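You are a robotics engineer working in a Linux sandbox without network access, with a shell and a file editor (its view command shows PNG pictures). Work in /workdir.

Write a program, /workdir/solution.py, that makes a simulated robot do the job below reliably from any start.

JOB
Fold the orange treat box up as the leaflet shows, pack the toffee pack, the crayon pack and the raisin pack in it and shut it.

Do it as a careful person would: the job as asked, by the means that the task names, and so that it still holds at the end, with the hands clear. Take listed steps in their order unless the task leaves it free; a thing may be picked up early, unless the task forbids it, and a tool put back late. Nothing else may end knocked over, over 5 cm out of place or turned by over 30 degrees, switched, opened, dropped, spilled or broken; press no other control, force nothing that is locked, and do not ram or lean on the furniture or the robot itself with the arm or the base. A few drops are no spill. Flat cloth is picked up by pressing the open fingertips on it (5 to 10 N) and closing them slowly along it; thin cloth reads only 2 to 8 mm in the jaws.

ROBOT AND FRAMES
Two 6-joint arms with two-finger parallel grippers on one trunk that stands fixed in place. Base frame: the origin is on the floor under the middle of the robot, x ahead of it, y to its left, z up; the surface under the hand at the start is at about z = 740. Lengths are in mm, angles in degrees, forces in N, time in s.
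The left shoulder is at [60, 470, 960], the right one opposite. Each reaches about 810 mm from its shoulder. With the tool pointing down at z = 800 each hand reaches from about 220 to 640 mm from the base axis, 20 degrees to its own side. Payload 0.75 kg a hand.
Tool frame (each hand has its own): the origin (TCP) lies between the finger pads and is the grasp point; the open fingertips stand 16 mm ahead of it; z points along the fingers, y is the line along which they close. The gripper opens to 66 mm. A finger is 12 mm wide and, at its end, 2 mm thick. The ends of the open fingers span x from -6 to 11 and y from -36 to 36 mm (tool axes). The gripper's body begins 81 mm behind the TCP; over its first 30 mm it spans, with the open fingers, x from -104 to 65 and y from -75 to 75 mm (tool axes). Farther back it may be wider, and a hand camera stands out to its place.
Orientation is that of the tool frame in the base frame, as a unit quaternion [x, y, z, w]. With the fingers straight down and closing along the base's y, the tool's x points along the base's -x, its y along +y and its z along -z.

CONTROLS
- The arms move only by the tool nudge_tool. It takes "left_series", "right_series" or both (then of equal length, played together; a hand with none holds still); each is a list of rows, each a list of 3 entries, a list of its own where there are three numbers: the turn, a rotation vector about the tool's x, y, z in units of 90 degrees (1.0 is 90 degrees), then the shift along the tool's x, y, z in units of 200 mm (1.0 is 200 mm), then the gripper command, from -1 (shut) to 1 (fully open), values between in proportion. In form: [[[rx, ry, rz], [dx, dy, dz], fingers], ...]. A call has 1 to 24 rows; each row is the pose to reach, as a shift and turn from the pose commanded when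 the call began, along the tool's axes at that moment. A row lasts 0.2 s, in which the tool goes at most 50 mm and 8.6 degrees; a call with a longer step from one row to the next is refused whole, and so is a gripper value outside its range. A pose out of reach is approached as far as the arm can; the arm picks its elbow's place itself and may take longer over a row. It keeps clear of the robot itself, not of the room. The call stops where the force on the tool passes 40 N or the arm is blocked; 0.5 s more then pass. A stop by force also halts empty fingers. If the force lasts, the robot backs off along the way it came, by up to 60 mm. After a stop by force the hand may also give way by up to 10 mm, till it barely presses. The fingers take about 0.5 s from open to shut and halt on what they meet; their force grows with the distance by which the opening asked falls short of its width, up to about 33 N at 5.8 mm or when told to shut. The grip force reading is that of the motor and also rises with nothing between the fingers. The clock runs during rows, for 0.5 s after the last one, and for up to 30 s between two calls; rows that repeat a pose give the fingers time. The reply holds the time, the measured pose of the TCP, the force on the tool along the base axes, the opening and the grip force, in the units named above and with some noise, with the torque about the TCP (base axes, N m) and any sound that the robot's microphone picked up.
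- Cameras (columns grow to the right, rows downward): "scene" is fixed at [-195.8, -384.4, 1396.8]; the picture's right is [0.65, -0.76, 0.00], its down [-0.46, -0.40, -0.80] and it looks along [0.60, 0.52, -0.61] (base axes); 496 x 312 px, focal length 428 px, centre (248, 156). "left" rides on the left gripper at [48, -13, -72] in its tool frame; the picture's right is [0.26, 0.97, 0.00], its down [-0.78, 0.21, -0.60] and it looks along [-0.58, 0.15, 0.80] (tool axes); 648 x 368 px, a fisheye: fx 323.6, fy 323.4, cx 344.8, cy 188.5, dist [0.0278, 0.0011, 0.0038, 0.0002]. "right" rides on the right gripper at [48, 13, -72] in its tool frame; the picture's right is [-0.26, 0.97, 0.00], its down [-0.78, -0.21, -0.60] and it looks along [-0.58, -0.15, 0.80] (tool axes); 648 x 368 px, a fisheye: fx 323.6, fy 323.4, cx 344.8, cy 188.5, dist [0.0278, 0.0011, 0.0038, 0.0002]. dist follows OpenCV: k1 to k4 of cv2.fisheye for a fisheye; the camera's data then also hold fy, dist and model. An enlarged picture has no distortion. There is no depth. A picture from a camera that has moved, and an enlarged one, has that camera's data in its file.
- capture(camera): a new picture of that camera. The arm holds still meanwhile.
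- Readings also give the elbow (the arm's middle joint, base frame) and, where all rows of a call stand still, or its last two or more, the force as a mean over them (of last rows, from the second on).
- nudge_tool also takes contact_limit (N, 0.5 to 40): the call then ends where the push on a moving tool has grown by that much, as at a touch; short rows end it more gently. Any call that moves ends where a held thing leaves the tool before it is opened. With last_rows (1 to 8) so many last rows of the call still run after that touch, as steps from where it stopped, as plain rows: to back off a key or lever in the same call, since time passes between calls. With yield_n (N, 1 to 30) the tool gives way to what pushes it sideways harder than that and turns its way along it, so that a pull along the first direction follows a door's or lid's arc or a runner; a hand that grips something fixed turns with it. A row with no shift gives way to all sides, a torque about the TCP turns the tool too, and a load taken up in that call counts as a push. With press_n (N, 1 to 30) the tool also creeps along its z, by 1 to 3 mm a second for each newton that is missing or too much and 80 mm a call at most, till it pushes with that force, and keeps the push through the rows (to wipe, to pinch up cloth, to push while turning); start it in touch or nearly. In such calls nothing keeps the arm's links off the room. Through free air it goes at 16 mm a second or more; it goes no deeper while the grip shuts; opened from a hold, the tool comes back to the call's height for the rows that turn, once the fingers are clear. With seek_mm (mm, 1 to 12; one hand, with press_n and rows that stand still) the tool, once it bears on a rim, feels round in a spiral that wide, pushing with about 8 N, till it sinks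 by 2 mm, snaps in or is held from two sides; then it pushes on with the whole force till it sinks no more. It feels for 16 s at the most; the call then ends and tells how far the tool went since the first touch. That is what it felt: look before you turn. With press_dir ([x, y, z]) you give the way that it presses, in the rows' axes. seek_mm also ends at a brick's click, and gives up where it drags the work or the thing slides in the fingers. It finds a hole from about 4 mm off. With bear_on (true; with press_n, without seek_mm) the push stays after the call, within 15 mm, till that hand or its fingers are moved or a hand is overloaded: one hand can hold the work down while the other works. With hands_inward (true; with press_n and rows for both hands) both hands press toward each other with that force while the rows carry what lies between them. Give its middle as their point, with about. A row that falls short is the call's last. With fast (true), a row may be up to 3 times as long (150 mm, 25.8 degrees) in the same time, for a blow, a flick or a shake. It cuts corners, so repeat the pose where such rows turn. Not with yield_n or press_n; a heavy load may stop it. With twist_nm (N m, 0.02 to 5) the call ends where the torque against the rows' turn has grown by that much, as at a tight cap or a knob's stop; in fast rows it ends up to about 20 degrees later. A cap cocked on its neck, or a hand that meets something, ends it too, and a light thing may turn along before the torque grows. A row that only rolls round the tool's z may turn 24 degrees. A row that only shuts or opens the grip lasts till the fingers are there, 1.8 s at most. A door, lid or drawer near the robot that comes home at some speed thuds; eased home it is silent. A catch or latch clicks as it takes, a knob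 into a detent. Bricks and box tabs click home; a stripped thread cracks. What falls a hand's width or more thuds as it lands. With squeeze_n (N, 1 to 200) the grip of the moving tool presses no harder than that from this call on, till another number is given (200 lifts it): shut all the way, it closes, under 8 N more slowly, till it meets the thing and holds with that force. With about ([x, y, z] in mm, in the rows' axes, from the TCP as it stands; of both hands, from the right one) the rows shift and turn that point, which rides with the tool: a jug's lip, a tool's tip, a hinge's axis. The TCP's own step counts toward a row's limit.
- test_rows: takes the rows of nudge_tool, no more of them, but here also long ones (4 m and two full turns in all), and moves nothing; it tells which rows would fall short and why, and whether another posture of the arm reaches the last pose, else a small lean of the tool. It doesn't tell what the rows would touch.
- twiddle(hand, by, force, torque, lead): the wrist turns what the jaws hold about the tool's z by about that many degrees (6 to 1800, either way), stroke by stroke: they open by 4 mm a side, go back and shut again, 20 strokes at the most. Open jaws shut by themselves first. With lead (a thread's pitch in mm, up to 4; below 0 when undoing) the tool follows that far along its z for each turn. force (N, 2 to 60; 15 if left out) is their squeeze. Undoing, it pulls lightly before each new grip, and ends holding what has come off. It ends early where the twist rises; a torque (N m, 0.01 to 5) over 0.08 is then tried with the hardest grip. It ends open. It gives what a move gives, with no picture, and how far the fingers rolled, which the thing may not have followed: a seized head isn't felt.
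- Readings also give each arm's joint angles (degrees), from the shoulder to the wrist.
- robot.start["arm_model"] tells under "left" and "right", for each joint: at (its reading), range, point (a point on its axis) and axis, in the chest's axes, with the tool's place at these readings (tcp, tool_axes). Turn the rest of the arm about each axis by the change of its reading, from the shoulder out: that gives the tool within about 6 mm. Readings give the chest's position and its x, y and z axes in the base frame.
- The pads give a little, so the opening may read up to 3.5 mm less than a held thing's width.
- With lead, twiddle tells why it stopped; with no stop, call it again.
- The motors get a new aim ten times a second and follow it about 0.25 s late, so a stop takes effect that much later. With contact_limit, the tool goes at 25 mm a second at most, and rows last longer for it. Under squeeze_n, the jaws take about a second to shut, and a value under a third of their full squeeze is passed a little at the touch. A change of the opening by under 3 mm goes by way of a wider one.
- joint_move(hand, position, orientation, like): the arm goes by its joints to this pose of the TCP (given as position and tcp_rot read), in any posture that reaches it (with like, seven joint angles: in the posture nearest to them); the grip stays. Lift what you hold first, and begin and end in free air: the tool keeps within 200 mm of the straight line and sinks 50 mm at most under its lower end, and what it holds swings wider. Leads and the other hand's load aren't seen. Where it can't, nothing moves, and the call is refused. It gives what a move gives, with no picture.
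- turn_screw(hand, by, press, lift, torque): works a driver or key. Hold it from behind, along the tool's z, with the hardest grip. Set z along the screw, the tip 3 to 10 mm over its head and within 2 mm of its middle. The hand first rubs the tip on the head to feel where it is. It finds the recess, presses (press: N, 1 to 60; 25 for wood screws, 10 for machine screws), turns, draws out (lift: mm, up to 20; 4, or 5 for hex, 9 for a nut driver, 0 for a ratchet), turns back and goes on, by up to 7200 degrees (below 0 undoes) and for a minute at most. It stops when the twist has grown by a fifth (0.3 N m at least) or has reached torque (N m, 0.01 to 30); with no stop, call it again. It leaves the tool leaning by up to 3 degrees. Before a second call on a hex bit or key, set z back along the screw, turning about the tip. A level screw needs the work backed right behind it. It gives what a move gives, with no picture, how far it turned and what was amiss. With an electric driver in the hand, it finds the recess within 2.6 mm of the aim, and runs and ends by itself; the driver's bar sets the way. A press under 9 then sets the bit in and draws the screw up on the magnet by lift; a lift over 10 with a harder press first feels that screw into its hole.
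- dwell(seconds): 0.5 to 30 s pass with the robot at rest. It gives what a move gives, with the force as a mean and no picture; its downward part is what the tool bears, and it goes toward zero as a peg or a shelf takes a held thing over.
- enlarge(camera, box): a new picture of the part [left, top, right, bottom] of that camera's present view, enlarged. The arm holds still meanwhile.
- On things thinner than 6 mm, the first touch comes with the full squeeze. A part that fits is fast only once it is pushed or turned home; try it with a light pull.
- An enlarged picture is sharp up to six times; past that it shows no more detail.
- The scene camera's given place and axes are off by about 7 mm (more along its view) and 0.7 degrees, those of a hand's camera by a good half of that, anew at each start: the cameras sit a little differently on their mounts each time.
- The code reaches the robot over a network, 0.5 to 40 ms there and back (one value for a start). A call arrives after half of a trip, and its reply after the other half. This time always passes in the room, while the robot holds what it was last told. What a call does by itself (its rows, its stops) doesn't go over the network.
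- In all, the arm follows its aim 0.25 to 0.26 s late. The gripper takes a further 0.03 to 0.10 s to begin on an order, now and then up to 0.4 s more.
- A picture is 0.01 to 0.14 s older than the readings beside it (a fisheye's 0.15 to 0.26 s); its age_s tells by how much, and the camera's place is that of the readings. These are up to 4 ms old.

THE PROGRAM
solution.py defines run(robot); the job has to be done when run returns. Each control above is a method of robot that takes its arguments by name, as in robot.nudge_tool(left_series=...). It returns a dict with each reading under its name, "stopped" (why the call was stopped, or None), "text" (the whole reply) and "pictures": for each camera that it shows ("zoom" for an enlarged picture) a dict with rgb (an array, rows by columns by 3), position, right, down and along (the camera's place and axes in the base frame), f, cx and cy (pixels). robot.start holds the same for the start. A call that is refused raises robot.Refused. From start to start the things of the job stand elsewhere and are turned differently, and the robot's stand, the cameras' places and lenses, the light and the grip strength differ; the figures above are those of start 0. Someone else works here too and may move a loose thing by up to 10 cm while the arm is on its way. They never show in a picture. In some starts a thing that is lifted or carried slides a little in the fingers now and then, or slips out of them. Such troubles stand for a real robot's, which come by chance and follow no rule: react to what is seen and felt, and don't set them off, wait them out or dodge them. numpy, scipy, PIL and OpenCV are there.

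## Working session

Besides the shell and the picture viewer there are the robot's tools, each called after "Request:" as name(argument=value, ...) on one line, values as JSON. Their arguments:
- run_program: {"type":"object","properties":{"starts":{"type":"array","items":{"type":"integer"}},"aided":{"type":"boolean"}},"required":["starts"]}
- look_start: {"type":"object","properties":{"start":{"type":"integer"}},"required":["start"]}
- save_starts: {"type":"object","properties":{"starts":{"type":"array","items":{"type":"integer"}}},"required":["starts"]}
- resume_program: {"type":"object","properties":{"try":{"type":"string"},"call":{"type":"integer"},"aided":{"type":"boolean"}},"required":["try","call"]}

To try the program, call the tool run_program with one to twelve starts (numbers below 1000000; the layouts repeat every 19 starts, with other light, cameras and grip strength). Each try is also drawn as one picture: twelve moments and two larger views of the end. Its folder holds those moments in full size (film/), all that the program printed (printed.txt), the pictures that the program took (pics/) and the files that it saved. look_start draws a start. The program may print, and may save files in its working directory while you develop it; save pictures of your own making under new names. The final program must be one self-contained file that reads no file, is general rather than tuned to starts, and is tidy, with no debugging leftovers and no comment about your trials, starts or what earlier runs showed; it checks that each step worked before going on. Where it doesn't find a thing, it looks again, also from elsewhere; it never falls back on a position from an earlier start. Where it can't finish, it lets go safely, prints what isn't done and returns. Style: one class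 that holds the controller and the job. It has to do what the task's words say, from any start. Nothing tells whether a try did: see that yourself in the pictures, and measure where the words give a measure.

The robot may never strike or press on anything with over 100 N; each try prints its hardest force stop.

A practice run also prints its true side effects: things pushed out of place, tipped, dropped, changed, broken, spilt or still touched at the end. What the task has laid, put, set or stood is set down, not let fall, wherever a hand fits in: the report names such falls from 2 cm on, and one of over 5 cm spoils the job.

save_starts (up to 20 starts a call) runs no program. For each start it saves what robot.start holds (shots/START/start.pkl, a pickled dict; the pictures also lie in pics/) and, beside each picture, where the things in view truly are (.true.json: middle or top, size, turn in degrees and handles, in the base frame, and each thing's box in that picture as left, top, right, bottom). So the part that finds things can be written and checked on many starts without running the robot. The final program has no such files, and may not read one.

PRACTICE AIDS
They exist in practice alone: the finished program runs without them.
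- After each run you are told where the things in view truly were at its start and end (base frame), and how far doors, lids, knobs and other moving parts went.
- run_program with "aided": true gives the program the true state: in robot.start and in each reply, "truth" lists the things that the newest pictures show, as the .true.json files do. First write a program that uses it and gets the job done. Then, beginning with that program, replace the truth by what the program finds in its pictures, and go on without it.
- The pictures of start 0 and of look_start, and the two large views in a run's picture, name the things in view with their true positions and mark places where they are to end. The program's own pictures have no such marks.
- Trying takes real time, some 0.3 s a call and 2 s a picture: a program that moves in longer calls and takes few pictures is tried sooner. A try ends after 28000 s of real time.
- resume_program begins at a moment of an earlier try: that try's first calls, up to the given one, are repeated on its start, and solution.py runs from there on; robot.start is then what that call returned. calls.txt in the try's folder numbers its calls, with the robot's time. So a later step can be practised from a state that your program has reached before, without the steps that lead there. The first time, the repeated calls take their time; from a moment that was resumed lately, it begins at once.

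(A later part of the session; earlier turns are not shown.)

```bash
cd /workdir && sed -n 301,660p src/p_job.py; cat src/z_run.py
```

```text
                    and gap_to_hand(shape, others) > 2 + margin / 8)

        for tilt, lean in product((0, 7, 14, 20), leans):
            for yaw in (pack.yaw, pack.yaw - np.copysign(180, pack.yaw))[:1 + (abs(pack.yaw) > 60)]:
                frame = turn(heading(yaw), -tilt) @ attitude(yaw, lean, yaw)
                if fits(0, frame) and fits(CARRY + 10, frame):
                    return frame, lean
        return None, None

    def lies_well(self, pack, others, margin=8.0):
        """Whether a pack is clear of the folding and can be taken from there once the tray stands."""
        rim = pack_points(pack)
        x, y = np.abs(rim[:, 0] - FOLDING_SPOT[0]), FOLDING_SPOT[1] - rim[:, 1]
        if self.angles["right inner"] < 80:
            swept = np.concatenate([placed([box_points({})], *pose)[0]
                                    for pose in np.linspace(self.box_pose(), (*FOLDING_SPOT, 0), 4)])
            if np.any((x < 40 + margin / 2) & (y < 232 + margin / 2) | (x < 100 + margin / 2) & (y < 180 + margin / 2)):
                return False
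            if cdist(rim[:, :2], swept[:, :2]).min() < 4 + margin:
                return False
        tray = placed([box_points(TRAY)], *PACKING_SPOT, 0)[0]
        return pack.place[1] < -70 and self.grip_frame(pack, others, [PACKING_LEAN], tray, margin)[1] is not None

    def easiest(self, names):
        """One of these packs that can be taken now, else a pack that is in the way of that."""
        box = self.to_base(box_points(self.angles))
        for name in sorted(self.packs, key=lambda name: (name not in names, self.packs[name].place[1])):
            if self.grip_frame(self.packs[name], self.beside(name), LEANS, box)[1] is not None:
                return name
        raise Setback("the %s pack is out of the hand's reach" % names[0])

    def take_pack(self, name, leans):
        """Looks at a pack from above, grips it and lifts it a little; returns the tool's lean."""
        for _ in range(4):
            expected = self.packs[name].place
            tips = [np.maximum(np.r_[expected[:2], 0] - (55 + back, back / 2, 0), (250, -165, TABLE + 135))
                    for back in range(0, 200, 20)]
            tip = next((tip for tip in tips if self.posture("right", tip, attitude(0)) is not None), tips[-1])
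            self.travel("right", tip, attitude(0), FULL, hold=2)
            pack = locate_pack(self.snap("right"), name)
            if not pack or pack.share < 0.6 or pack.good < 60:
                self.find_packs([name])
                continue
            self.packs[name] = pack
            if np.linalg.norm(pack.place - expected) < 25:
                break
        else:
            raise Setback("the %s pack is not where it was seen" % name)
        frame, lean = self.grip_frame(pack, self.beside(name), leans, self.to_base(box_points(self.angles)))
        if frame is None:
            raise Setback("the %s pack is out of the hand's reach" % name)
        point = self.to_box(pack.place)
        self.travel("right", pack.place + (CARRY + 10) * UP, frame, pack.size[1] + 18)
        self.move("right", (point + 22 * UP,), step=20, exact=True)
        self.move("right", (point,), step=6, hold=1)
        self.grip("right", 15)
        self.carried = name
        self.check_load()
        self.move("right", (point + CARRY * UP,), step=10)
        return lean

    def carry(self, point, frame):
        """Carries a pack low, along the free lane, to above a point of the base frame."""
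        here = self.pose("right", aimed=True)[0]
        way = [(here[0], LANE), (point[0], LANE)] if abs(here[0] - point[0]) > 40 and max(here[0], point[0]) > 420 else []
        poses = [(np.array([x, y, here[2]]), frame, None) for x, y in way + [point[:2]]]
        self.follow({"right": self.plan("right", poses, 20.0)}, hold=1)
        self.check_load()

    def check_load(self):
        name = self.carried
        if not -5 < self.reply["right_grip_width"] - self.packs[name].size[1] < 8:
            self.carried = None
            raise Setback("the %s pack is not in the fingers" % name)

    def release_pack(self, point, *away):
        """Lowers the carried pack to a point, opens the fingers a little and draws them back."""
        self.check_load()
        self.move("right", (point,), step=6, hold=1)
        self.check_load()
        self.squeeze(200)
        self.move("right", (point, None, self.packs[self.carried].size[1] + 5), step=20, hold=2)
        self.carried = None
        self.move("right", *away, step=15)

    def put_aside(self, name):
        """Sets a pack down on a free spot near the table's right edge."""
        pack = self.packs[name]
        others = [pack_points(other) for other in self.beside(name)]
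        others = np.concatenate(others + [self.to_base(box_points(self.angles))])[:, :2]
        for spot in ((x, y) for y in (-176, -150, -120) for x in range(300, 561, 10)):
            laid = SimpleNamespace(size=pack.size, yaw=0.0, values=np.r_[spot, 0.0], place=np.r_[spot, pack.place[2]])
            if (spot[0] < 440 or spot[1] > LANE - 5) and cdist(pack_points(laid)[:, :2], others).min() > 16:
                if self.lies_well(laid, self.beside(name), 16.0):
                    break
        else:
            raise Setback("there is no free spot for the %s pack" % name)
        lean = self.take_pack(name, LEANS)
        self.carry(laid.place, attitude(0, lean, 0))
        self.settle(["right"])
        point = self.to_box(laid.place)
        self.release_pack(point, (point + 45 * UP,))
        self.packs[name] = laid

    def free_place(self, width):
        """Where across the tray's floor a pack of this width goes: the first in the middle, the others beside it."""
        spans = [(y - PACKS[name].size[0] / 2, y + PACKS[name].size[0] / 2) for name, y in self.packed.items()] or [(0, 0)]
        low, high = min(span[0] for span in spans), max(span[1] for span in spans)
        if not self.packed:
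            return 0.0
        return min(high + 9, 66 - width) + width / 2 if high <= -low + 12 else max(low - 9, width - 66) - width / 2

    def put_in(self, name):
        """Carries a pack to the tray, over its wall, and lays it in its place."""
        self.take_pack(name, [PACKING_LEAN])
        size, level = self.packs[name].size, attitude(0, PACKING_LEAN, 0)
        self.carry(self.to_base((-15, -170, 0)), self.axes @ level)
        self.look_again()
        across = self.free_place(size[1])
        tilt = 15 * np.sign(across)
        frame = turn(X, tilt) @ level
        point = np.array([4, across, CARD + size[2] / 2 + size[1] / 2 * abs(sin_cos(tilt)[0])])
        above = point - 55 * frame[:, 2] + 12 * X
        self.move("right", ((-15, -135, 72 + size[2] / 2), level), ((-15, across / 2, 72 + size[2] / 2),), (above, frame),
                  step=18, exact=True)
        self.release_pack(point, (above,), ((-20, across / 3, 105), level))
        self.packed[name] = across
        del self.packs[name]

    def look_again(self):
        """Checks with the waiting left hand's camera that the box is still where it was."""
        before = self.box_pose(), self.origin[2]
        self.look("left")
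        if np.abs(self.box_pose() - before[0]).max() < 4:
            self.put_box(*before[0], before[1])

    def count_packs(self):
        """Looks into the tray and notes where across it the packs lie."""
        self.look("right", "front")
        self.packed = {}
        for name in PACKS:
            fit = locate_pack(self.view, name, TABLE + CARD)
            if fit and np.all(np.abs(self.to_box(fit.place)[:2]) < (35, 62)):
                self.packed[name] = self.to_box(fit.place)[1]
                self.packs.pop(name, None)

    def fill(self):
        """Lays the three packs side by side in the tray."""
        self.bring(PACKING_SPOT)
        self.approach("left", *WATCH)
        self.count_packs()
        missing = [name for name in PACKS if name not in self.packed]
        if missing:
            self.find_packs(missing)
        while missing:
            ready = [name for name in missing if self.lies_well(self.packs[name], self.beside(name), 6.0)]
            name = ready[0] if ready else self.easiest(missing)
            if not ready:
                self.put_aside(name)
            self.put_in(name)
            missing.remove(name)
        self.count_packs()
        if len(self.packed) < len(PACKS):
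            raise Setback("not all packs lie in the box")

    # ------------------------------------------------------------------ lid

    def lid_state(self):
        """How far the lid is forward of upright, and the back wall's fold."""
        return self.angles["back"] + self.angles["lid"] - 90, self.angles["back"]

    def fold_wing(self, hand):
        """Rolls a lid wing far over, so that it springs back to about square."""
        side, name = SIDE[hand], hand + " wing"
        for _ in range(3):
            if self.angles[name] > 79:
                return
            poses = {angle: wing_pose(side, angle, *self.lid_state()) for angle in range(-30, 151)}
            first = int(np.clip(self.angles[name], -30, 90))
            point, frame = poses[first]
            self.approach(hand, point - 70 * frame[:, 2] + (0, side * 10, 10), frame, 30.0)
            self.move(hand, (point - 45 * frame[:, 2],), step=20, exact=True)
            self.move(hand, (point,), hold=1)
            self.holding[hand] = (26.0, [-50 * poses[96][1][:, 2] + (0, side * 10, 0)])
            self.grip(hand)
            self.move(hand, *[poses[angle] for angle in range(150, first, -5)[::-1]], step=14, hold=2)
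            self.wait(4)
            self.move(hand, *[poses[angle] for angle in (140, 130, 120, 110, 96)], step=14)
            self.let_go(hand)
            self.look(hand, "front", {name: 84, "lid": self.angles["lid"]})
        if self.angles[name] <= 76:
            raise Setback("the %s does not stay folded" % name)

    def fold_wings(self):
        """Folds both lid wings, each while the other hand holds the front wall."""
        if self.angles["right wing"] <= 76:
            self.park("right")
            self.look("left", "side")
            self.hold_front("left")
            self.slide("left", RIGHT_WING_SPOT)
            self.look("right", "front", {"lid": self.angles["lid"]})
            self.fold_wing("right")
            self.park("right")
            self.slide("left", CLOSING_SPOT)
            self.let_go("left")
            self.look("left", "side")
        self.bring(CLOSING_SPOT)
        if self.angles["left wing"] <= 76:
            self.park("left")
            self.hold_front("right")
            self.look("left", "side", {"lid": self.angles["lid"]})
            self.fold_wing("left")

    def fold_tuck(self):
        """Creases the tuck flap and swings the lid down by it, so that the lid stays leaning over the tray."""
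        if self.angles["tuck"] > 30 and self.lid_state()[0] > 15:
            return
        self.bring(CLOSING_SPOT)
        if "right" not in self.holding:
            self.park("left")
            self.hold_front("right")
        self.look("left", "side", {"lid": self.angles["lid"], "tuck": self.angles["tuck"]})
        slope, back = self.lid_state()
        first = self.angles["tuck"]
        poses = [tuck_pose(angle, slope, back, np.interp(angle, (0, 60, 100), (26, 14, 8))) for angle in np.linspace(first, 100, 20)]
        point, frame = poses[0]
        self.approach("left", point - 60 * frame[:, 2] + 20 * UP, frame, 30.0)
        self.move("left", (point - 45 * frame[:, 2],), step=20, exact=True)
        self.move("left", (point,), hold=1)
        self.holding["left"] = (30.0, [(0, 40, 5), (0, 60, 80)])
        self.grip("left")
        self.move("left", *poses[1:], step=14, hold=3)
        self.move("left", tuck_pose(85, slope, back), tuck_pose(72, slope + 2, back), step=10)
        self.let_go("right")
        self.bear("left", 3)
        self.move("left", *[tuck_pose(np.interp(s, (0, 60), (72, 50)), s, back) for s in np.linspace(slope + 6, 60, 16)], hold=1)
        self.bear("left", 0)
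        self.move("left", *[tuck_pose(50, s, back) for s in (56, 50, 44)], hold=1)
        point, frame = tuck_pose(48, 42, back)
        up = frame[:, 1] * np.sign(frame[2, 1])
        self.move("left", (point + 5 * up, frame, 14.0), (point + 12 * up, frame, 30.0), hold=2)
        self.move("left", (point + 12 * up + 38 * Y,), (point + (0, 60, 80),), step=12)
        del self.holding["left"]
        self.look("left", "side", {"back": 90, "lid": 30, "tuck": 48})
        if self.angles["tuck"] <= 30 or self.lid_state()[0] <= 15:
            raise Setback("the lid does not stay down")

    def back_up(self):
        """Stands the left fingers on the table behind the box, so that it cannot slide away."""
        self.approach("left", (85, 100, 90), attitude(0, 2, 180), 60.0)
        self.move("left", ((85, 0, 75),), ((82, 0, 60),), ((80, 0, 12),), step=20, exact=True)
        self.move("left", ((70, 0, 9),), step=4, hold=1)
        self.move("left", ((70, 0, 1),), step=3, hold=1)
        self.press("left", 10)
        self.holding["left"] = (0.0, [(5, 0, 6), (12, 0, 70)])

    def tuck_in(self):
        """Folds the tuck flap under with one fingertip and leads it in behind the front wall with the other on the lid."""
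        def push(*poses, step=4):
            self.move("right", *poses, step=step, hold=1)
            self.insist(["right"], 1)

        shift = 6.0
        self.move("right", *[tuck_straddle(55, 55, 0, width, 24) for width in (10, 29, 48)], hold=2)
        for slope, angle in ((55, 70), (56, 86), (57, 101), (58, 106)):
            push(tuck_straddle(slope, angle, shift, 48.0))
        push(tuck_straddle(58, 106, shift, 38.0), tuck_straddle(58, 106, shift), step=2)
        for slope in (64, 70, 75):
            push(tuck_straddle(slope, 106, shift))
        for _ in range(4):
            if self.pose("right")[0][2] - self.pose("right", aimed=True)[0][2] < 6:
                break
            shift += 2
            push(tuck_straddle(75, 106, shift))
        self.arms["right"].extra *= 0.5
        self.move("right", tuck_straddle(75, 100, shift - 2, 29.0), step=3)
        self.arms["right"].extra *= 0
        self.move("right", tuck_straddle(75, 100, shift - 5, 29.0), step=3, hold=1)

    def shut(self):
        """Tucks the flap in and presses the lid home."""
        self.bring(CLOSING_SPOT)
        (slope, back), angle = self.lid_state(), self.angles["tuck"]
        point, frame, _ = tuck_touch(slope, angle, back, 14)
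        self.approach("right", point + (0, -70, 15), frame, 0.0)
        self.move("right", (point,), step=15, exact=True)
        self.move("right", *[tuck_touch(s, angle + 4, back) for s in np.linspace(slope, 55, 6)], step=5, hold=1)
        self.holding["right"] = (0.0, [(-10, 0, 10), (-50, -60, 60)])
        self.look("left", "side", {"lid": 142 - back})
        self.back_up()
        self.tuck_in()
        self.let_go("left")
        self.move("left", ((60, 38, 95), *lid_touch(74, 6, 12)[1:]), lid_touch(74, 6, 12), step=15, exact=True)
        self.move("left", lid_touch(77, 6, -1), step=4, hold=1)
        self.let_go("right")
        self.move("left", lid_touch(84, 6, -1), lid_touch(92, 6, -2), step=4, hold=1)
        self.press("left", 12)
        self.wait(5)
        self.move("left", lid_touch(90, 6, 6), lid_touch(90, 6, 70), step=10)
        self.angles.update(lid=90, tuck=90)
        self.park("right")
        self.wait(8)
        self.look("left", "side", {"back": 90, "lid": 88, "tuck": 90})
        if self.lid_state()[0] < 84:
            raise Setback("the lid has sprung open")

    # ------------------------------------------------------------------ the job

    def stand_clear(self):
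        """Sets down or lets go of whatever the hands hold and draws them back."""
        for hand in [hand for hand in HANDS[::-1] if hand not in self.holding] + list(self.holding)[::-1]:
            self.relax(hand)
            try:
                if hand == "right" and self.carried:
                    name = self.carried
                    point = self.to_box(self.packs[name].place)
                    self.move(hand, (np.r_[point[:2], max(self.tip(hand)[2], point[2])],), step=15)
                    self.release_pack(point, (point + 45 * UP,))
                if hand not in self.holding and self.tip(hand)[2] < 100:
                    self.holding[hand] = (0.0, [(0, SIDE[hand] * 3, 15), (0, SIDE[hand] * 20, 110 - self.tip(hand)[2])])
                self.let_go(hand)
                self.park(hand)
            except Setback as setback:
                print("While drawing back:", setback)
        self.squeeze(200)

    def steps(self):
        return [("finding the flat box", self.calibrate), ("laying it out", self.lay_out),
                ("raising the front and back walls", self.raise_walls), ("folding in the ears", self.fold_ears),
                ("folding the side walls", self.fold_sides), ("packing", self.fill), ("folding the wings", self.fold_wings),
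                ("folding the tuck flap", self.fold_tuck), ("shutting the lid", self.shut)]

    def attempt(self, what, step):
        """Does a step, trying again after a setback; tells whether it worked."""
        for count in range(TRIES):
            try:
                if count and step != self.calibrate:
                    self.look("left", "side", dict(self.angles))
                step()
                return True
            except Setback as setback:
                print("Setback while %s: %s." % (what, setback))
                self.stand_clear()
        return False

    def do_job(self):
        steps = self.steps()
        while steps and self.attempt(*steps[0]):
            steps.pop(0)
        self.stand_clear()
        print("Not done: %s." % ", ".join(what for what, _ in steps) if steps else "The box is folded, packed and shut.")


def run(robot):
    BoxPacker(robot).do_job()
```

```bash
cd /workdir && cat src/c_see.py; cat dev.py; cat ex/full2.py ex/res.py ex/res2.py; cat b ma ev lg
```

```text
def sampled(outline, spacing):
    """Points along a closed outline, its corners among them."""
    return np.concatenate([a + (b - a) * np.linspace(0, 1, 1 + int(np.linalg.norm(b - a) / spacing), endpoint=False)[:, None]
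                           for a, b in zip(outline, np.roll(outline, -1, 0))])


RIMS = {name: [np.insert(sampled(panel.outline, 6.0), 2, z, axis=1) for z in (0.0, CARD)] for name, panel in PANELS.items()}


def box_faces(angles):
    """The outlines of both faces of every panel, in the box's frame."""
    places = folded(angles)
    return [rim @ places[name][0].T + places[name][1] for name, rims in RIMS.items() for rim in rims]


def box_points(angles):
    """Points all over the box's panels, in the box's frame."""
    places = folded(angles)
    return np.concatenate([(rims[0][::2] * share + rims[0].mean(0) * (1 - share)) @ places[name][0].T + places[name][1]
                           for name, rims in RIMS.items() for share in (1.0, 0.6)])


def block_faces(size):
    """The outlines of the faces of a block of this size that stands on the origin."""
    square = np.array([[-1, -1], [1, -1], [1, 1], [-1, 1]])
    return [sampled(np.insert(square, axis, side, axis=1) * np.array(size) / 2 + UP * size[2] / 2, 4.0)
            for axis in range(3) for side in (-1, 1)]


def placed(faces, x, y, degrees, z=TABLE):
    frame = turn(UP, degrees)
    return [face @ frame.T + (x, y, z) for face in faces]


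def pack_points(pack):
    return np.concatenate(placed(block_faces(pack.size), *pack.values))[::3]


def make_view(picture, place, axes):
    """A picture with its lens, its camera's pose and what each pixel's colour says."""
    rgb = cv2.GaussianBlur(picture["rgb"].astype(np.float32), (0, 0), 0.7)
    total, bright = rgb.sum(2) + 1, rgb.max(2)
    warm, red = (rgb[..., 0] - rgb[..., 2]) / total, (rgb[..., 0] - rgb[..., 1]) / total
    pale = (np.abs(warm) < 0.1) & (bright > 0.6 * np.percentile(bright, 97))
    cloth = [np.median(v[pale]) for v in (warm, red, bright)] if pale.sum() > 200 else (0.0, 0.0, 180.0)
    return SimpleNamespace(
        place=place, axes=axes, warm=warm - cloth[0], red=red - cloth[1], bright=bright / cloth[2], rgb=rgb,
        focal=np.array([picture["f"], picture["fy"]]), centre=np.array([picture["cx"], picture["cy"]]) - 0.5,
        bend=np.r_[picture["dist"][::-1], 1.0])


def project(view, points):
    """Columns and rows at which a hand's camera shows points of the base frame."""
    x, y, z = ((points - view.place) @ view.axes).T
    radius = np.hypot(x, y) + 1e-9
    angle = np.minimum(np.arctan2(radius, z), 1.7)
    return np.stack([x, y], -1) * (angle * np.polyval(view.bend, angle ** 2) / radius)[..., None] * view.focal + view.centre


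def card_evidence(view):
    """1 where a pixel shows orange card, -1 where it shows the tablecloth, 0 where it shows something else."""
    hue = np.abs(view.red - 0.63 * view.warm) < 0.035 + 0.1 * np.abs(view.warm)
    sure = hue & (view.warm > 0.2) & (view.bright > 0.75)
    level = np.clip(np.median(view.warm[sure]), 0.25, 0.5) if sure.sum() > 200 else 0.4
    evidence = np.clip(2 * view.warm / level - 1, -1, 1)
    return evidence * (hue & (view.bright > np.interp(evidence, (0.5, 1), (0.45, 0.3))))


def covered(shape, loops):
    """The pixels inside any of these outlines."""
    mask = np.zeros(shape, np.uint8)
    for loop in loops:
        cv2.fillPoly(mask, [np.round(loop * 16).astype(np.int32)], 1, shift=4)
    return mask


def pixel_loops(view, faces):
    return np.split(project(view, np.concatenate(faces)), np.cumsum([len(face) for face in faces[:-1]]))


def climb(sights, model, guess, spread, sizes, starts=()):
    """Coarse search for the values at which a model covers most of its colour and least of the cloth."""
    small = [(view, cv2.resize(evidence, None, fx=0.5, fy=0.5, interpolation=cv2.INTER_AREA)) for view, evidence in sights]

    def score(values):
        faces = model(values)
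        return sum(evidence[covered(evidence.shape, [loop / 2 - 0.25 for loop in pixel_loops(view, faces)]) > 0].sum()
                   for view, evidence in small) - 8 * np.sum(((values - guess) / spread) ** 2)

    values = max([np.array(guess, float), *starts], key=score)
    best = score(values)
    for size in sizes:
        for _ in range(8):
            before = best
            for step in np.r_[np.diag(spread * size), -np.diag(spread * size)]:
                tried = score(values + step)
                if tried > best:
                    values, best = values + step, tried
            if best == before:
                break
    return values


def match_outline(evidence, loops, reach):
    """Pairs the points of a drawn shape's silhouette with the nearest edges of the picture across them."""
    mask = cv2.morphologyEx(covered(evidence.shape, loops), cv2.MORPH_CLOSE, np.ones((5, 5), np.uint8))
    points = np.concatenate(loops)
    along = np.concatenate([np.roll(loop, -1, 0) - np.roll(loop, 1, 0) for loop in loops])
    normals = unit(along[:, ::-1] * (1, -1) + 1e-9)

    def read(image, places, beyond):
        return ndimage.map_coordinates(image, np.moveaxis(places[..., ::-1], -1, 0), order=1, cval=beyond)

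    ahead, behind = (read(mask.astype(np.float32), points + side * 1.8 * normals, 1.0) < 0.5 for side in (1, -1))
    chosen = np.flatnonzero(ahead != behind)
    normals = normals[chosen] * np.where(ahead[chosen], 1, -1)[:, None]
    steps = np.arange(-reach - 2.5, reach + 3.1, 0.5)
    lines = read(evidence, points[chosen, None] + normals[:, None] * steps[:, None], 0.0)
    inner, before, after, outer = lines[:, :-11], lines[:, 5:-6], lines[:, 6:-5], lines[:, 11:]
    offsets = np.where((inner > 0.3) & (before > 0) & (after <= 0) & (outer < -0.3),
                       steps[5:-6] + 0.5 * before / np.maximum(before - after, 1e-6), np.inf)
    offsets = offsets[np.arange(len(chosen)), np.abs(offsets).argmin(1)] if len(chosen) else np.zeros(0)
    found = np.isfinite(offsets)
    plain = np.abs(lines[:, [len(steps) // 2 - 6, len(steps) // 2 + 6]]).min(1) > 0.3
    targets = points[chosen[found]] + normals[found] * offsets[found, None]
    return chosen[found], normals[found], targets, int((plain | found).sum())


def fit_outline(evidences, draw, guess, spread, start, reaches):
    """Fits values so that the silhouettes that draw(values) gives lie on the edges in the pictures."""
    values, prior = np.array(start, float), np.diag(1 / spread ** 2)
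    for reach in reaches:
        matches = [match_outline(evidence, loops, reach) for evidence, loops in zip(evidences, draw(values))]

        def misses(tried):
            return np.concatenate([((np.concatenate(loops)[chosen] - targets) * normals).sum(1)
                                   for loops, (chosen, normals, targets, _) in zip(draw(tried), matches)])

        miss = misses(values)
        slopes = np.array([misses(values + step) - miss for step in np.eye(len(values)) * 0.05]).T / 0.05
        change = np.zeros(len(values))
        for _ in range(5):
            weights = 0.25 / (1 + ((miss + slopes @ change) / (reach / 3)) ** 2) ** 2
            knowledge = slopes.T @ (slopes * weights[:, None]) + prior
            change = -np.linalg.solve(knowledge, slopes.T @ (weights * miss) + prior @ (values - guess))
        values = values + change
    good = int((np.abs(miss + slopes @ change) < 2).sum())
    return SimpleNamespace(values=values, doubt=np.linalg.inv(knowledge), good=good,
                           share=good / max(1, sum(match[3] for match in matches)))


def moved_view(view, change):
    """The view from a camera shifted (mm) and turned (degrees) in the base frame."""
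    return SimpleNamespace(**{**vars(view), "place": view.place + change[:3],
                              "axes": rot(np.radians(change[3:])) @ view.axes})


def locate_camera(view, blank):
    """The camera's pose in the frame of the flat blank, from a rough pose (x, y, turn) of the blank."""
    evidence, flat = card_evidence(view), box_faces({})
    blank = climb([(view, evidence)], lambda values: placed(flat, *values), blank, np.array([60.0, 60.0, 24.0]),
                  (0.5, 0.25, 0.12, 0.05))
    faces = placed(flat, *blank)
    fit = fit_outline([evidence], lambda change: [pixel_loops(moved_view(view, change), faces)], np.zeros(6),
                      np.array([30.0, 30.0, 20.0, 5.0, 5.0, 5.0]), np.zeros(6), (30, 24, 18, 12, 8, 5, 3, 3))
    seen, back = moved_view(view, fit.values), turn(UP, -blank[2])
    both = np.kron(np.eye(2), back)
    fit.place, fit.axes = back @ (seen.place - (*blank[:2], TABLE)), back @ seen.axes
    fit.doubt, fit.blank = both @ fit.doubt @ both.T, blank
    return fit


def finger_faces(side):
    """The outlines of the four faces of an open finger's end, in tool axes."""
    rings = [np.array([[x0, side * y0, z], [x1, side * y0, z], [x1, side * y1, z], [x0, side * y1, z]])
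             for z, x0, x1, y0, y1 in FINGER]
    return [sampled(np.array([rings[0][k - 1], rings[0][k], rings[1][k], rings[1][k - 1]]), 0.8) for k in range(4)]


def locate_mount(arm, views):
    """How a camera sits off its mount, from where its pictures show the hand's own dark fingertips."""
    evidence = np.clip((0.62 - np.sort([view.bright for view in views], 0)[-2]) / 0.3, -1, 1)
    view = SimpleNamespace(**{**vars(views[0]), "place": arm.lens, "axes": arm.lens_axes})
    faces = finger_faces(1) + finger_faces(-1)
    return fit_outline([evidence], lambda change: [pixel_loops(moved_view(view, change), faces)], np.zeros(6),
                       np.array([4.0, 4.0, 4.0, 0.3, 0.3, 0.3]), np.zeros(6), (36, 24, 16, 10, 6, 3))


def calibrate_arms(arms, sightings, mounts, blank):
    """Fits both arms' joint offsets and camera mounts and the blank's pose to the cameras' poses over the blank."""
    def whitener(doubt):
        return np.linalg.cholesky(np.linalg.inv(doubt)).T

    seen = [(hand, q, fit, whitener(fit.doubt / 3 + np.diag([1, 1, 1, 0.06, 0.06, 0.06]))) for hand, q, fit in sightings]
    held = {hand: whitener(fit.doubt + np.diag([0.1, 0.1, 0.1, 0, 0, 0])) for hand, fit in mounts.items()}

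    def misses(values):
        own, back = dict(zip(HANDS, values[3:].reshape(2, 12))), turn(UP, -values[2])
        rows = []
        for hand, q, fit, weight in seen:
            place, axes = camera_pose(arms[hand], q + np.radians(own[hand][:6]), own[hand][6:])
            rows.append(weight @ np.r_[back @ (place - (*values[:2], TABLE)) - fit.place,
                                       np.degrees(rotvec(back @ axes @ fit.axes.T))])
        for hand in HANDS:
            rows += [own[hand][:6] / (3, 1.5, 1.5, 4, 2, 3), held[hand] @ (own[hand][6:] - mounts[hand].values)]
        return np.concatenate(rows)

    first = least_squares(misses, np.r_[blank, np.zeros(24)], max_nfev=8)
    best = least_squares(misses, first.x, loss="soft_l1", f_scale=2.0, max_nfev=12)
    return best.x[:3], dict(zip(HANDS, best.x[3:].reshape(2, 12))), np.abs(best.fun[:6 * len(seen)]).reshape(-1, 6).max(1)


def table_edge(view):
    """The y of the table's right edge, or None where the picture does not show it."""
    xs, ys = np.meshgrid(np.arange(280.0, 560, 20), np.arange(-190.0, -320, -2), indexing="ij")
    pixels = project(view, np.stack([xs.ravel(), ys.ravel(), np.full(xs.size, TABLE)], -1))
    bright = ndimage.map_coordinates(view.bright, pixels.T[::-1], order=1).reshape(xs.shape)
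    edges = [ys[0, np.flatnonzero(line > 0.62)[-1]] for line in bright if line.max() > 0.62]
    return np.percentile(edges, 75) if len(edges) > 4 else None


def pack_tint(view, name):
    """How strongly each pixel has a pack's colour: about 1 on the pack, 0 or less on cloth and card."""
    return (view.warm * PACKS[name].tint[0] + view.red * PACKS[name].tint[1]) * (view.warm * PACKS[name].warm > 0)


def ray_to_level(view, pixel, z):
    """The point at a height that a pixel shows."""
    flat = (pixel - view.centre) / view.focal
    angle = radius = np.linalg.norm(flat) + 1e-9
    for _ in range(5):
        angle = radius / np.polyval(view.bend, angle ** 2)
    way = view.axes @ np.r_[flat / radius * np.sin(angle), np.cos(angle)]
    return view.place + way * (z - view.place[2]) / min(way[2], -1e-3)


def locate_pack(view, name, floor=TABLE):
    """Where a pack lies and how it is turned, or None where the picture does not show it."""
    tint = pack_tint(view, name)
    mask = ((tint > 0.4) & (view.bright > 0.3)).astype(np.uint8)
    mask = cv2.morphologyEx(cv2.morphologyEx(mask, cv2.MORPH_OPEN, np.ones((3, 3))), cv2.MORPH_CLOSE, np.ones((9, 9)))
    count, labels, stats, middles = cv2.connectedComponentsWithStats(mask)
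    blobs = []
    for label in range(1, count):
        spot = ray_to_level(view, middles[label], floor + 14)
        area = stats[label, cv2.CC_STAT_AREA] * (np.linalg.norm(spot - view.place) / view.focal[0]) ** 2
        if 300 < area < 6000 and 190 < spot[0] < 630 and -260 < spot[1] < 300:
            blobs.append((area, label, spot))
    if not blobs:
        return None
    _, label, spot = max(blobs, key=lambda blob: blob[0])
    evidence = np.clip(2.4 * tint / np.median(tint[labels == label]) - 1, -1, 1)
    evidence *= view.bright > np.where(evidence > 0, 0.2, 0.42)
    filled = np.maximum(evidence, 2.0 * covered(mask.shape, [cv2.convexHull(np.argwhere(labels == label)[:, ::-1])[:, 0]]) - 1)
    filled = np.where(cv2.erode((filled > 0.99).astype(np.uint8), np.ones((5, 5))) > 0, 1.0, evidence).astype(np.float32)
    wide, long, high = PACKS[name].size
    fits = []
    for size in ((long, wide, high), (long, high, wide)):
        faces = block_faces(size)
        for yaw in (-60, 0, 60):
            def model(values):
                return placed(faces, *values, floor)
            spread = np.array([30.0, 30.0, 90.0])
            rough = climb([(view, filled)], model, np.r_[spot[:2], yaw], spread, (0.2, 0.07))
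            fit = fit_outline([filled], lambda values: [pixel_loops(view, model(values))], rough, spread, rough, (8, 4, 3))
            fit.size, fit.place, fit.yaw = size, np.r_[fit.values[:2], floor + size[2] / 2], (fit.values[2] + 90) % 180 - 90
            fits.append(fit)
            if fit.share > 0.85 and fit.good > 40 and size[2] == high:
                return fit
    best = max(fits, key=lambda fit: fit.share * fit.good * (1.3 if fit.size[2] == high else 1.0))
    return best if best.good > 15 else None


import pickle, os, copy, sys, time, builtins
_out=open('out.txt','w',buffering=1)
def print(*a,**k):
    if 'file' in k: return builtins.print(*a,**k)
    builtins.print(*a,file=_out)
    if os.getcwd().startswith('/tmp/m') or str(a[0]).startswith(('Setback','Not done','The box','While')): builtins.print(*a)
np.set_printoptions(precision=1, suppress=True, linewidth=220)
TN={'front wall':'front','back wall':'back','lid':'lid','tuck flap':'tuck'}
for _s in HANDS: TN.update({_s+' '+a:_s+' '+b for a,b in (('front ear',)*2,('back ear',)*2,('outer wall','outer'),('wall top','top'),('inner wall','inner'),('lid wing','wing'))})
short=lambda n:''.join(w[0] for w in n.split()) if ' ' in n else n[0].upper()
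class Spy:
    def __init__(s, robot): s.r=robot; s.wall={}; s.t0=time.time(); s.n=0; s.start=robot.start; s.Refused=robot.Refused; s.truth=[]; s.T={}; s.note(robot.start)
    def note(s,r):
        if r.get('truth'):
            s.truth=r['truth']
            for t in r['truth']: s.T[t['name']]=t
    def __getattr__(s,k):
        f=getattr(s.r,k)
        def g(**kw):
            s.n+=1; t0=time.time(); r=f(**kw); s.note(r); s.wall[k]=s.wall.get(k,0)+time.time()-t0
            odd=[l for l in r['text'].split('\n') if l and not l.startswith(('t:','left_','right_','chest','taken','left joints allow','right joints allow','truth'))]
            odd=[l for l in odd if not l.startswith('stops so far')]
            if odd and k!='enlarge': print('   !',s.n,' | '.join(odd)[:200])
            return r
        return g
class Dev(BoxPacker):
    """Logs everything; with a state file, goes on from a marked step."""
    def __init__(s, robot, state=None):
        spy=Spy(robot); s.mock=type(robot).__name__=='Mock'; s.log=open('log.txt','w',buffering=1)
        if state:
            d=pickle.load(open(state,'rb')); spy.n=d.pop('n'); s.__dict__.update(d); s.robot=spy
            if s.mock: robot.sync(s)
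        else: super().__init__(spy)
        if s.mock: robot.dev=s
    def mark(s,name):
        d={k:v for k,v in s.__dict__.items() if k not in('robot','mock','log')}; d['n']=s.robot.n; d['view']=None
        d['reply']={k:v for k,v in s.reply.items() if k!='pictures'}
        pickle.dump(d,open(name+'.pkl','wb')); print('MARK',name,'call',s.robot.n,'t',s.reply['t'],'wall %.0f'%(time.time()-s.robot.t0),{k[:3]:round(v) for k,v in s.robot.wall.items()},time.strftime('%H:%M:%S'))
    def attempt(s,what,step):
        s.mark(step.__name__); return super().attempt(what,step)
    def truth_angles(s):
        return {TN[t['name'][17:]]:t['now'] for t in s.robot.truth if t['name'][17:] in TN}
    def take_reply(s,r):
        super().take_reply(r)
    def follow(s,paths,**k):
        f=sys._getframe(1); names=[]
        while f and len(names)<2:
            n=f.f_code.co_name
            if n not in('go','move','push','approach','follow'): names.append('%s:%d'%(n,f.f_lineno) if not names else n)
            f=f.f_back
        s.where='<'.join(names)
        try: super().follow(paths,**k)
        finally:
            o='%d t%.0f %s'%(s.robot.n,s.reply['t'],s.where)
            for h in paths:
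                p=s.tip(h); o+=' %s%s e%s F%s w%.1f'%(h[0].upper(),p,p-s.to_box(s.pose(h,True)[0]),np.round(s.reply[h+'_wrist_force']).astype(int),s.reply[h+'_grip_width'])
            b=[t for t in s.robot.truth if t['name']=='orange treat box']
            if b and not s.mock: b=b[0]; o+=' box%s %.0f t%s'%(s.to_box(b['centre']).round(),b['yaw']+90-s.box_pose()[2],b['tilt'])
            if not s.mock: o+=' '+' '.join('%s=%.0f'%(short(n),a) for n,a in s.truth_angles().items() if abs(a)>2.5)
            print(re.sub(r'\s+',' ',o).replace('[ ','['),file=s.log)
    def snap(s,hand):
        v=super().snap(hand); s.n_pic=s.robot.n
        if not s.mock: pickle.dump(dict(hand=hand,place=v.place,axes=v.axes,q=s.arms[hand].read,truth=s.robot.truth,pose=s.box_pose(),angles=dict(s.angles)),open('v%03d.pkl'%s.robot.n,'wb'))
        return v
    def fit_box(s,views,loose):
        t0=time.time(); f=super().fit_box(views,loose); t0=time.time()-t0; sd=np.sqrt(np.diag(f.doubt)); T=s.truth_angles() if not s.mock else {}
        o='  look %d g%d %.2f at%s z%.0f'%(s.robot.n,f.good,f.share,f.values[:3],f.values[3]-TABLE)+(' %.0fs'%t0 if t0>2 else '')
        b=[t for t in s.robot.truth if t['name']=='orange treat box']
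        if b and not s.mock: o+=' err%s'%(f.values[:3]-[*b[0]['centre'][:2],b[0]['yaw']+90])
        for n,a,d in zip(HINGES,f.values[4:],sd[4:]):
            if (n in loose and len(loose)<9) or abs(a-s.angles[n])>6 or abs(a-T.get(n,a))>(6,13)['ear' in n]: o+=' %s=%.0f~%.0f'%(short(n),a,d)+('(%.0f)'%T[n] if n in T else '')
        print(re.sub(r'(?<=\S) +',' ',o).replace('[ ','['))
        if not s.mock: pickle.dump(dict(values=f.values,loose=loose),open('f%03d.pkl'%s.robot.n,'wb'))
        return f
_edge=table_edge
def table_edge(view):
    e=_edge(view); print('  edge',e); return e
_cal,_pack=calibrate_arms,locate_pack
def calibrate_arms(arms,sightings,mounts,blank):
    r=_cal(arms,sightings,mounts,blank); print('  cal',r[0],'miss',r[2],'good',[f.good for _,_,f in sightings])
    for h in HANDS: print('   ',h,r[1][h],'fingers',mounts[h].values[:3],mounts[h].good)
    return r
def locate_pack(view,name,floor=TABLE):
    f=_pack(view,name,floor)
    if f: print('  pack',name,f.values,'g%d %.2f h%d'%(f.good,f.share,f.size[2]))
    return f
def resume(robot,state,first=None):
    c=Dev(robot,state); first=first or os.path.basename(state)[:-4]; all_steps=c.steps()
    k=[st.__name__ for _,st in all_steps].index(first); Dev.steps=lambda s:all_steps[k:]; c.do_job()
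def auto(robot):
    import glob
    for f in sorted(glob.glob('/workdir/runs/*/[a-z]*.pkl'),reverse=True):
        if re.search(r'/[vf]\d+\.pkl',f) or int(f.split('/')[3][:3])<83: continue
        r=pickle.load(open(f,'rb'))['reply']
        if abs(r['t']-robot.start['t'])<2.5 and np.abs(np.r_[r['left_position'],r['right_position']]-np.r_[robot.start['left_position'],robot.start['right_position']]).max()<2.5: print('from',f); return f
    raise SystemExit('no mark')
TRIES=2
def run(robot):
    Dev(robot).do_job()
TRIES=2
def run(robot):
    resume(robot,auto(robot))
TRIES=2
LAST='fold_sides'
_steps=BoxPacker.steps
def _upto(s):
    a=_steps(s); return a[:[f.__name__ for _,f in a].index(LAST)+1]
BoxPacker.steps=_upto
def run(robot):
    resume(robot,auto(robot))
#!/bin/bash
cd /workdir; if [ -z "$1" ]; then cat src/*.py > solution.py; else cat src/[a-y]*.py dev.py $1 > solution.py; fi; python3 -m py_compile solution.py
#!/bin/bash
# mock over many starts, two at a time
cp /workdir/solution.py /tmp/sol.py
printf '%s\n' "$@" | xargs -P2 -I{} bash -c 'M={} SOL=/tmp/sol.py python3 /workdir/mock.py {} > /tmp/mock{}.txt 2>&1'
for n in "$@"; do echo "== $n $(grep -c put_aside: /tmp/m$n/log.txt) $(grep 'mock ok' /tmp/mock$n.txt)"; grep -E '#|Setback|Not done|Error|While' /tmp/mock$n.txt | cut -c1-150; done
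#!/bin/bash
# ev RUN CALL [before] [after]: compact log around a call
R=/workdir/runs/$1; awk -v c=$2 -v a=${3:-4} -v b=${4:-2} '$1>=c-a && $1<=c+b' $R/log.txt | grep -v settle | sed -E 's/^([0-9]+) t[0-9]+ ([a-z_]+):([0-9]+)[<a-z_]*/\1 \2/; s/\.[0-9]([] ])/\1/g; s/\.([] ])/\1/g; s/ t0 / /; s/ [lr][fb]e=(7[0-9]|8[0-9]|90)//g; s/ \]/]/g; s/-0([] ])/0\1/g' | cut -c1-${W:-170}
#!/bin/bash
# lg [RUN] [pattern]: compact log
R=${1:-$(/workdir/last)}; [ -d "$R" ] || R=/workdir/runs/$R
grep -E "${2:-.}" $R/log.txt | grep -v settle | sed -E 's/^([0-9]+) t[0-9]+ ([a-z_]+):([0-9]+)[<a-z_]*/\1 \2/; s/\.[0-9]([] ])/\1/g; s/\.([] ])/\1/g; s/ t0 / /; s/ [lr][fb]e=(89|90)//g' | cut -c1-${W:-170}
```

```bash
cd /workdir && ls runs | grep 091 | tr '\n' ' '; echo; grep -E '^(Setback|Not|While|   !)' runs/091_start34/out.txt | grep -v heard | cut -c1-260; W=150 ./ev 091_start34 162 6 2; W=150 ./ev 091_start34 194 4 1
```

```text
091_start12 091_start19 091_start2 091_start20 091_start22 091_start24 091_start27 091_start33 091_start34 091_start35 091_start4 091_start7 
   ! 162 left hand out of reach, approached as far as the arm can: row 2 (row 2: the arm would meet the robot's body; short by 8.0 mm and 0.0 degrees)
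Setback while folding in the ears: a move was cut short: out of reach.
   ! 194 left hand out of reach, approached as far as the arm can: row 1 (row 1: the arm would meet the robot's body; short by 5.0 mm and 0.0 degrees)
Setback while folding in the ears: a move was cut short: out of reach.
Not done: folding in the ears, folding the side walls, packing, folding the wings, folding the tuck flap, shutting the lid.
156 fold_ear L[29 131 127] e[2 0 6] F[0 1 -2] w0 box[0 -1 2] -1 rbe=-9 rfe=-11
157 travel L[-96 158 58] e[1 1 -2] F[1 -1 0] w0 box[0 -1 2] -1 rbe=-9 rfe=-11 B=77
158 fold_ear L[-95 132 23] e[2 0 -2] F[-2 2 2] w0 box[0 -1 2] -1 rbe=-9 rfe=-11 B=77
162 fold_ear L[-96 122 21] e[0 0 0] F[-2 2 3] w0 box[0 -1 2] -1 rbe=-9 rfe=-11 F=79
163 let_go L[-97 141 105] e[-1 -1 -4] F[-1 -1 -2] w0 box[0 -1 2] -1 rbe=-9 rfe=-11 B=77 F=79
190 fold_ear L[26 133 117] e[-1 1 -4] F[-1 0 -2] w0 box[-2 0 1] -1 rbe=-9 rfe=-11
191 travel L[-98 157 63] e[-1 0 2] F[0 -1 0] w0 box[-2 -1 1] -1 rbe=-9 rfe=-11 B=75
192 fold_ear L[-97 134 26] e[0 1 0] F[-2 0 1] w0 box[-2 -1 1] -1 rbe=-9 rfe=-11 B=75
194 fold_ear L[-96 127 23] e[0 0 0] F[-2 2 2] w0 box[-2 -1 1] -1 rbe=-9 rfe=-11 B=75
195 let_go L[-99 147 107] e[-3 0 -2] F[-1 0 -2] w0 box[-2 -1 1] -1 rbe=-9 rfe=-11 B=75 F=79
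```

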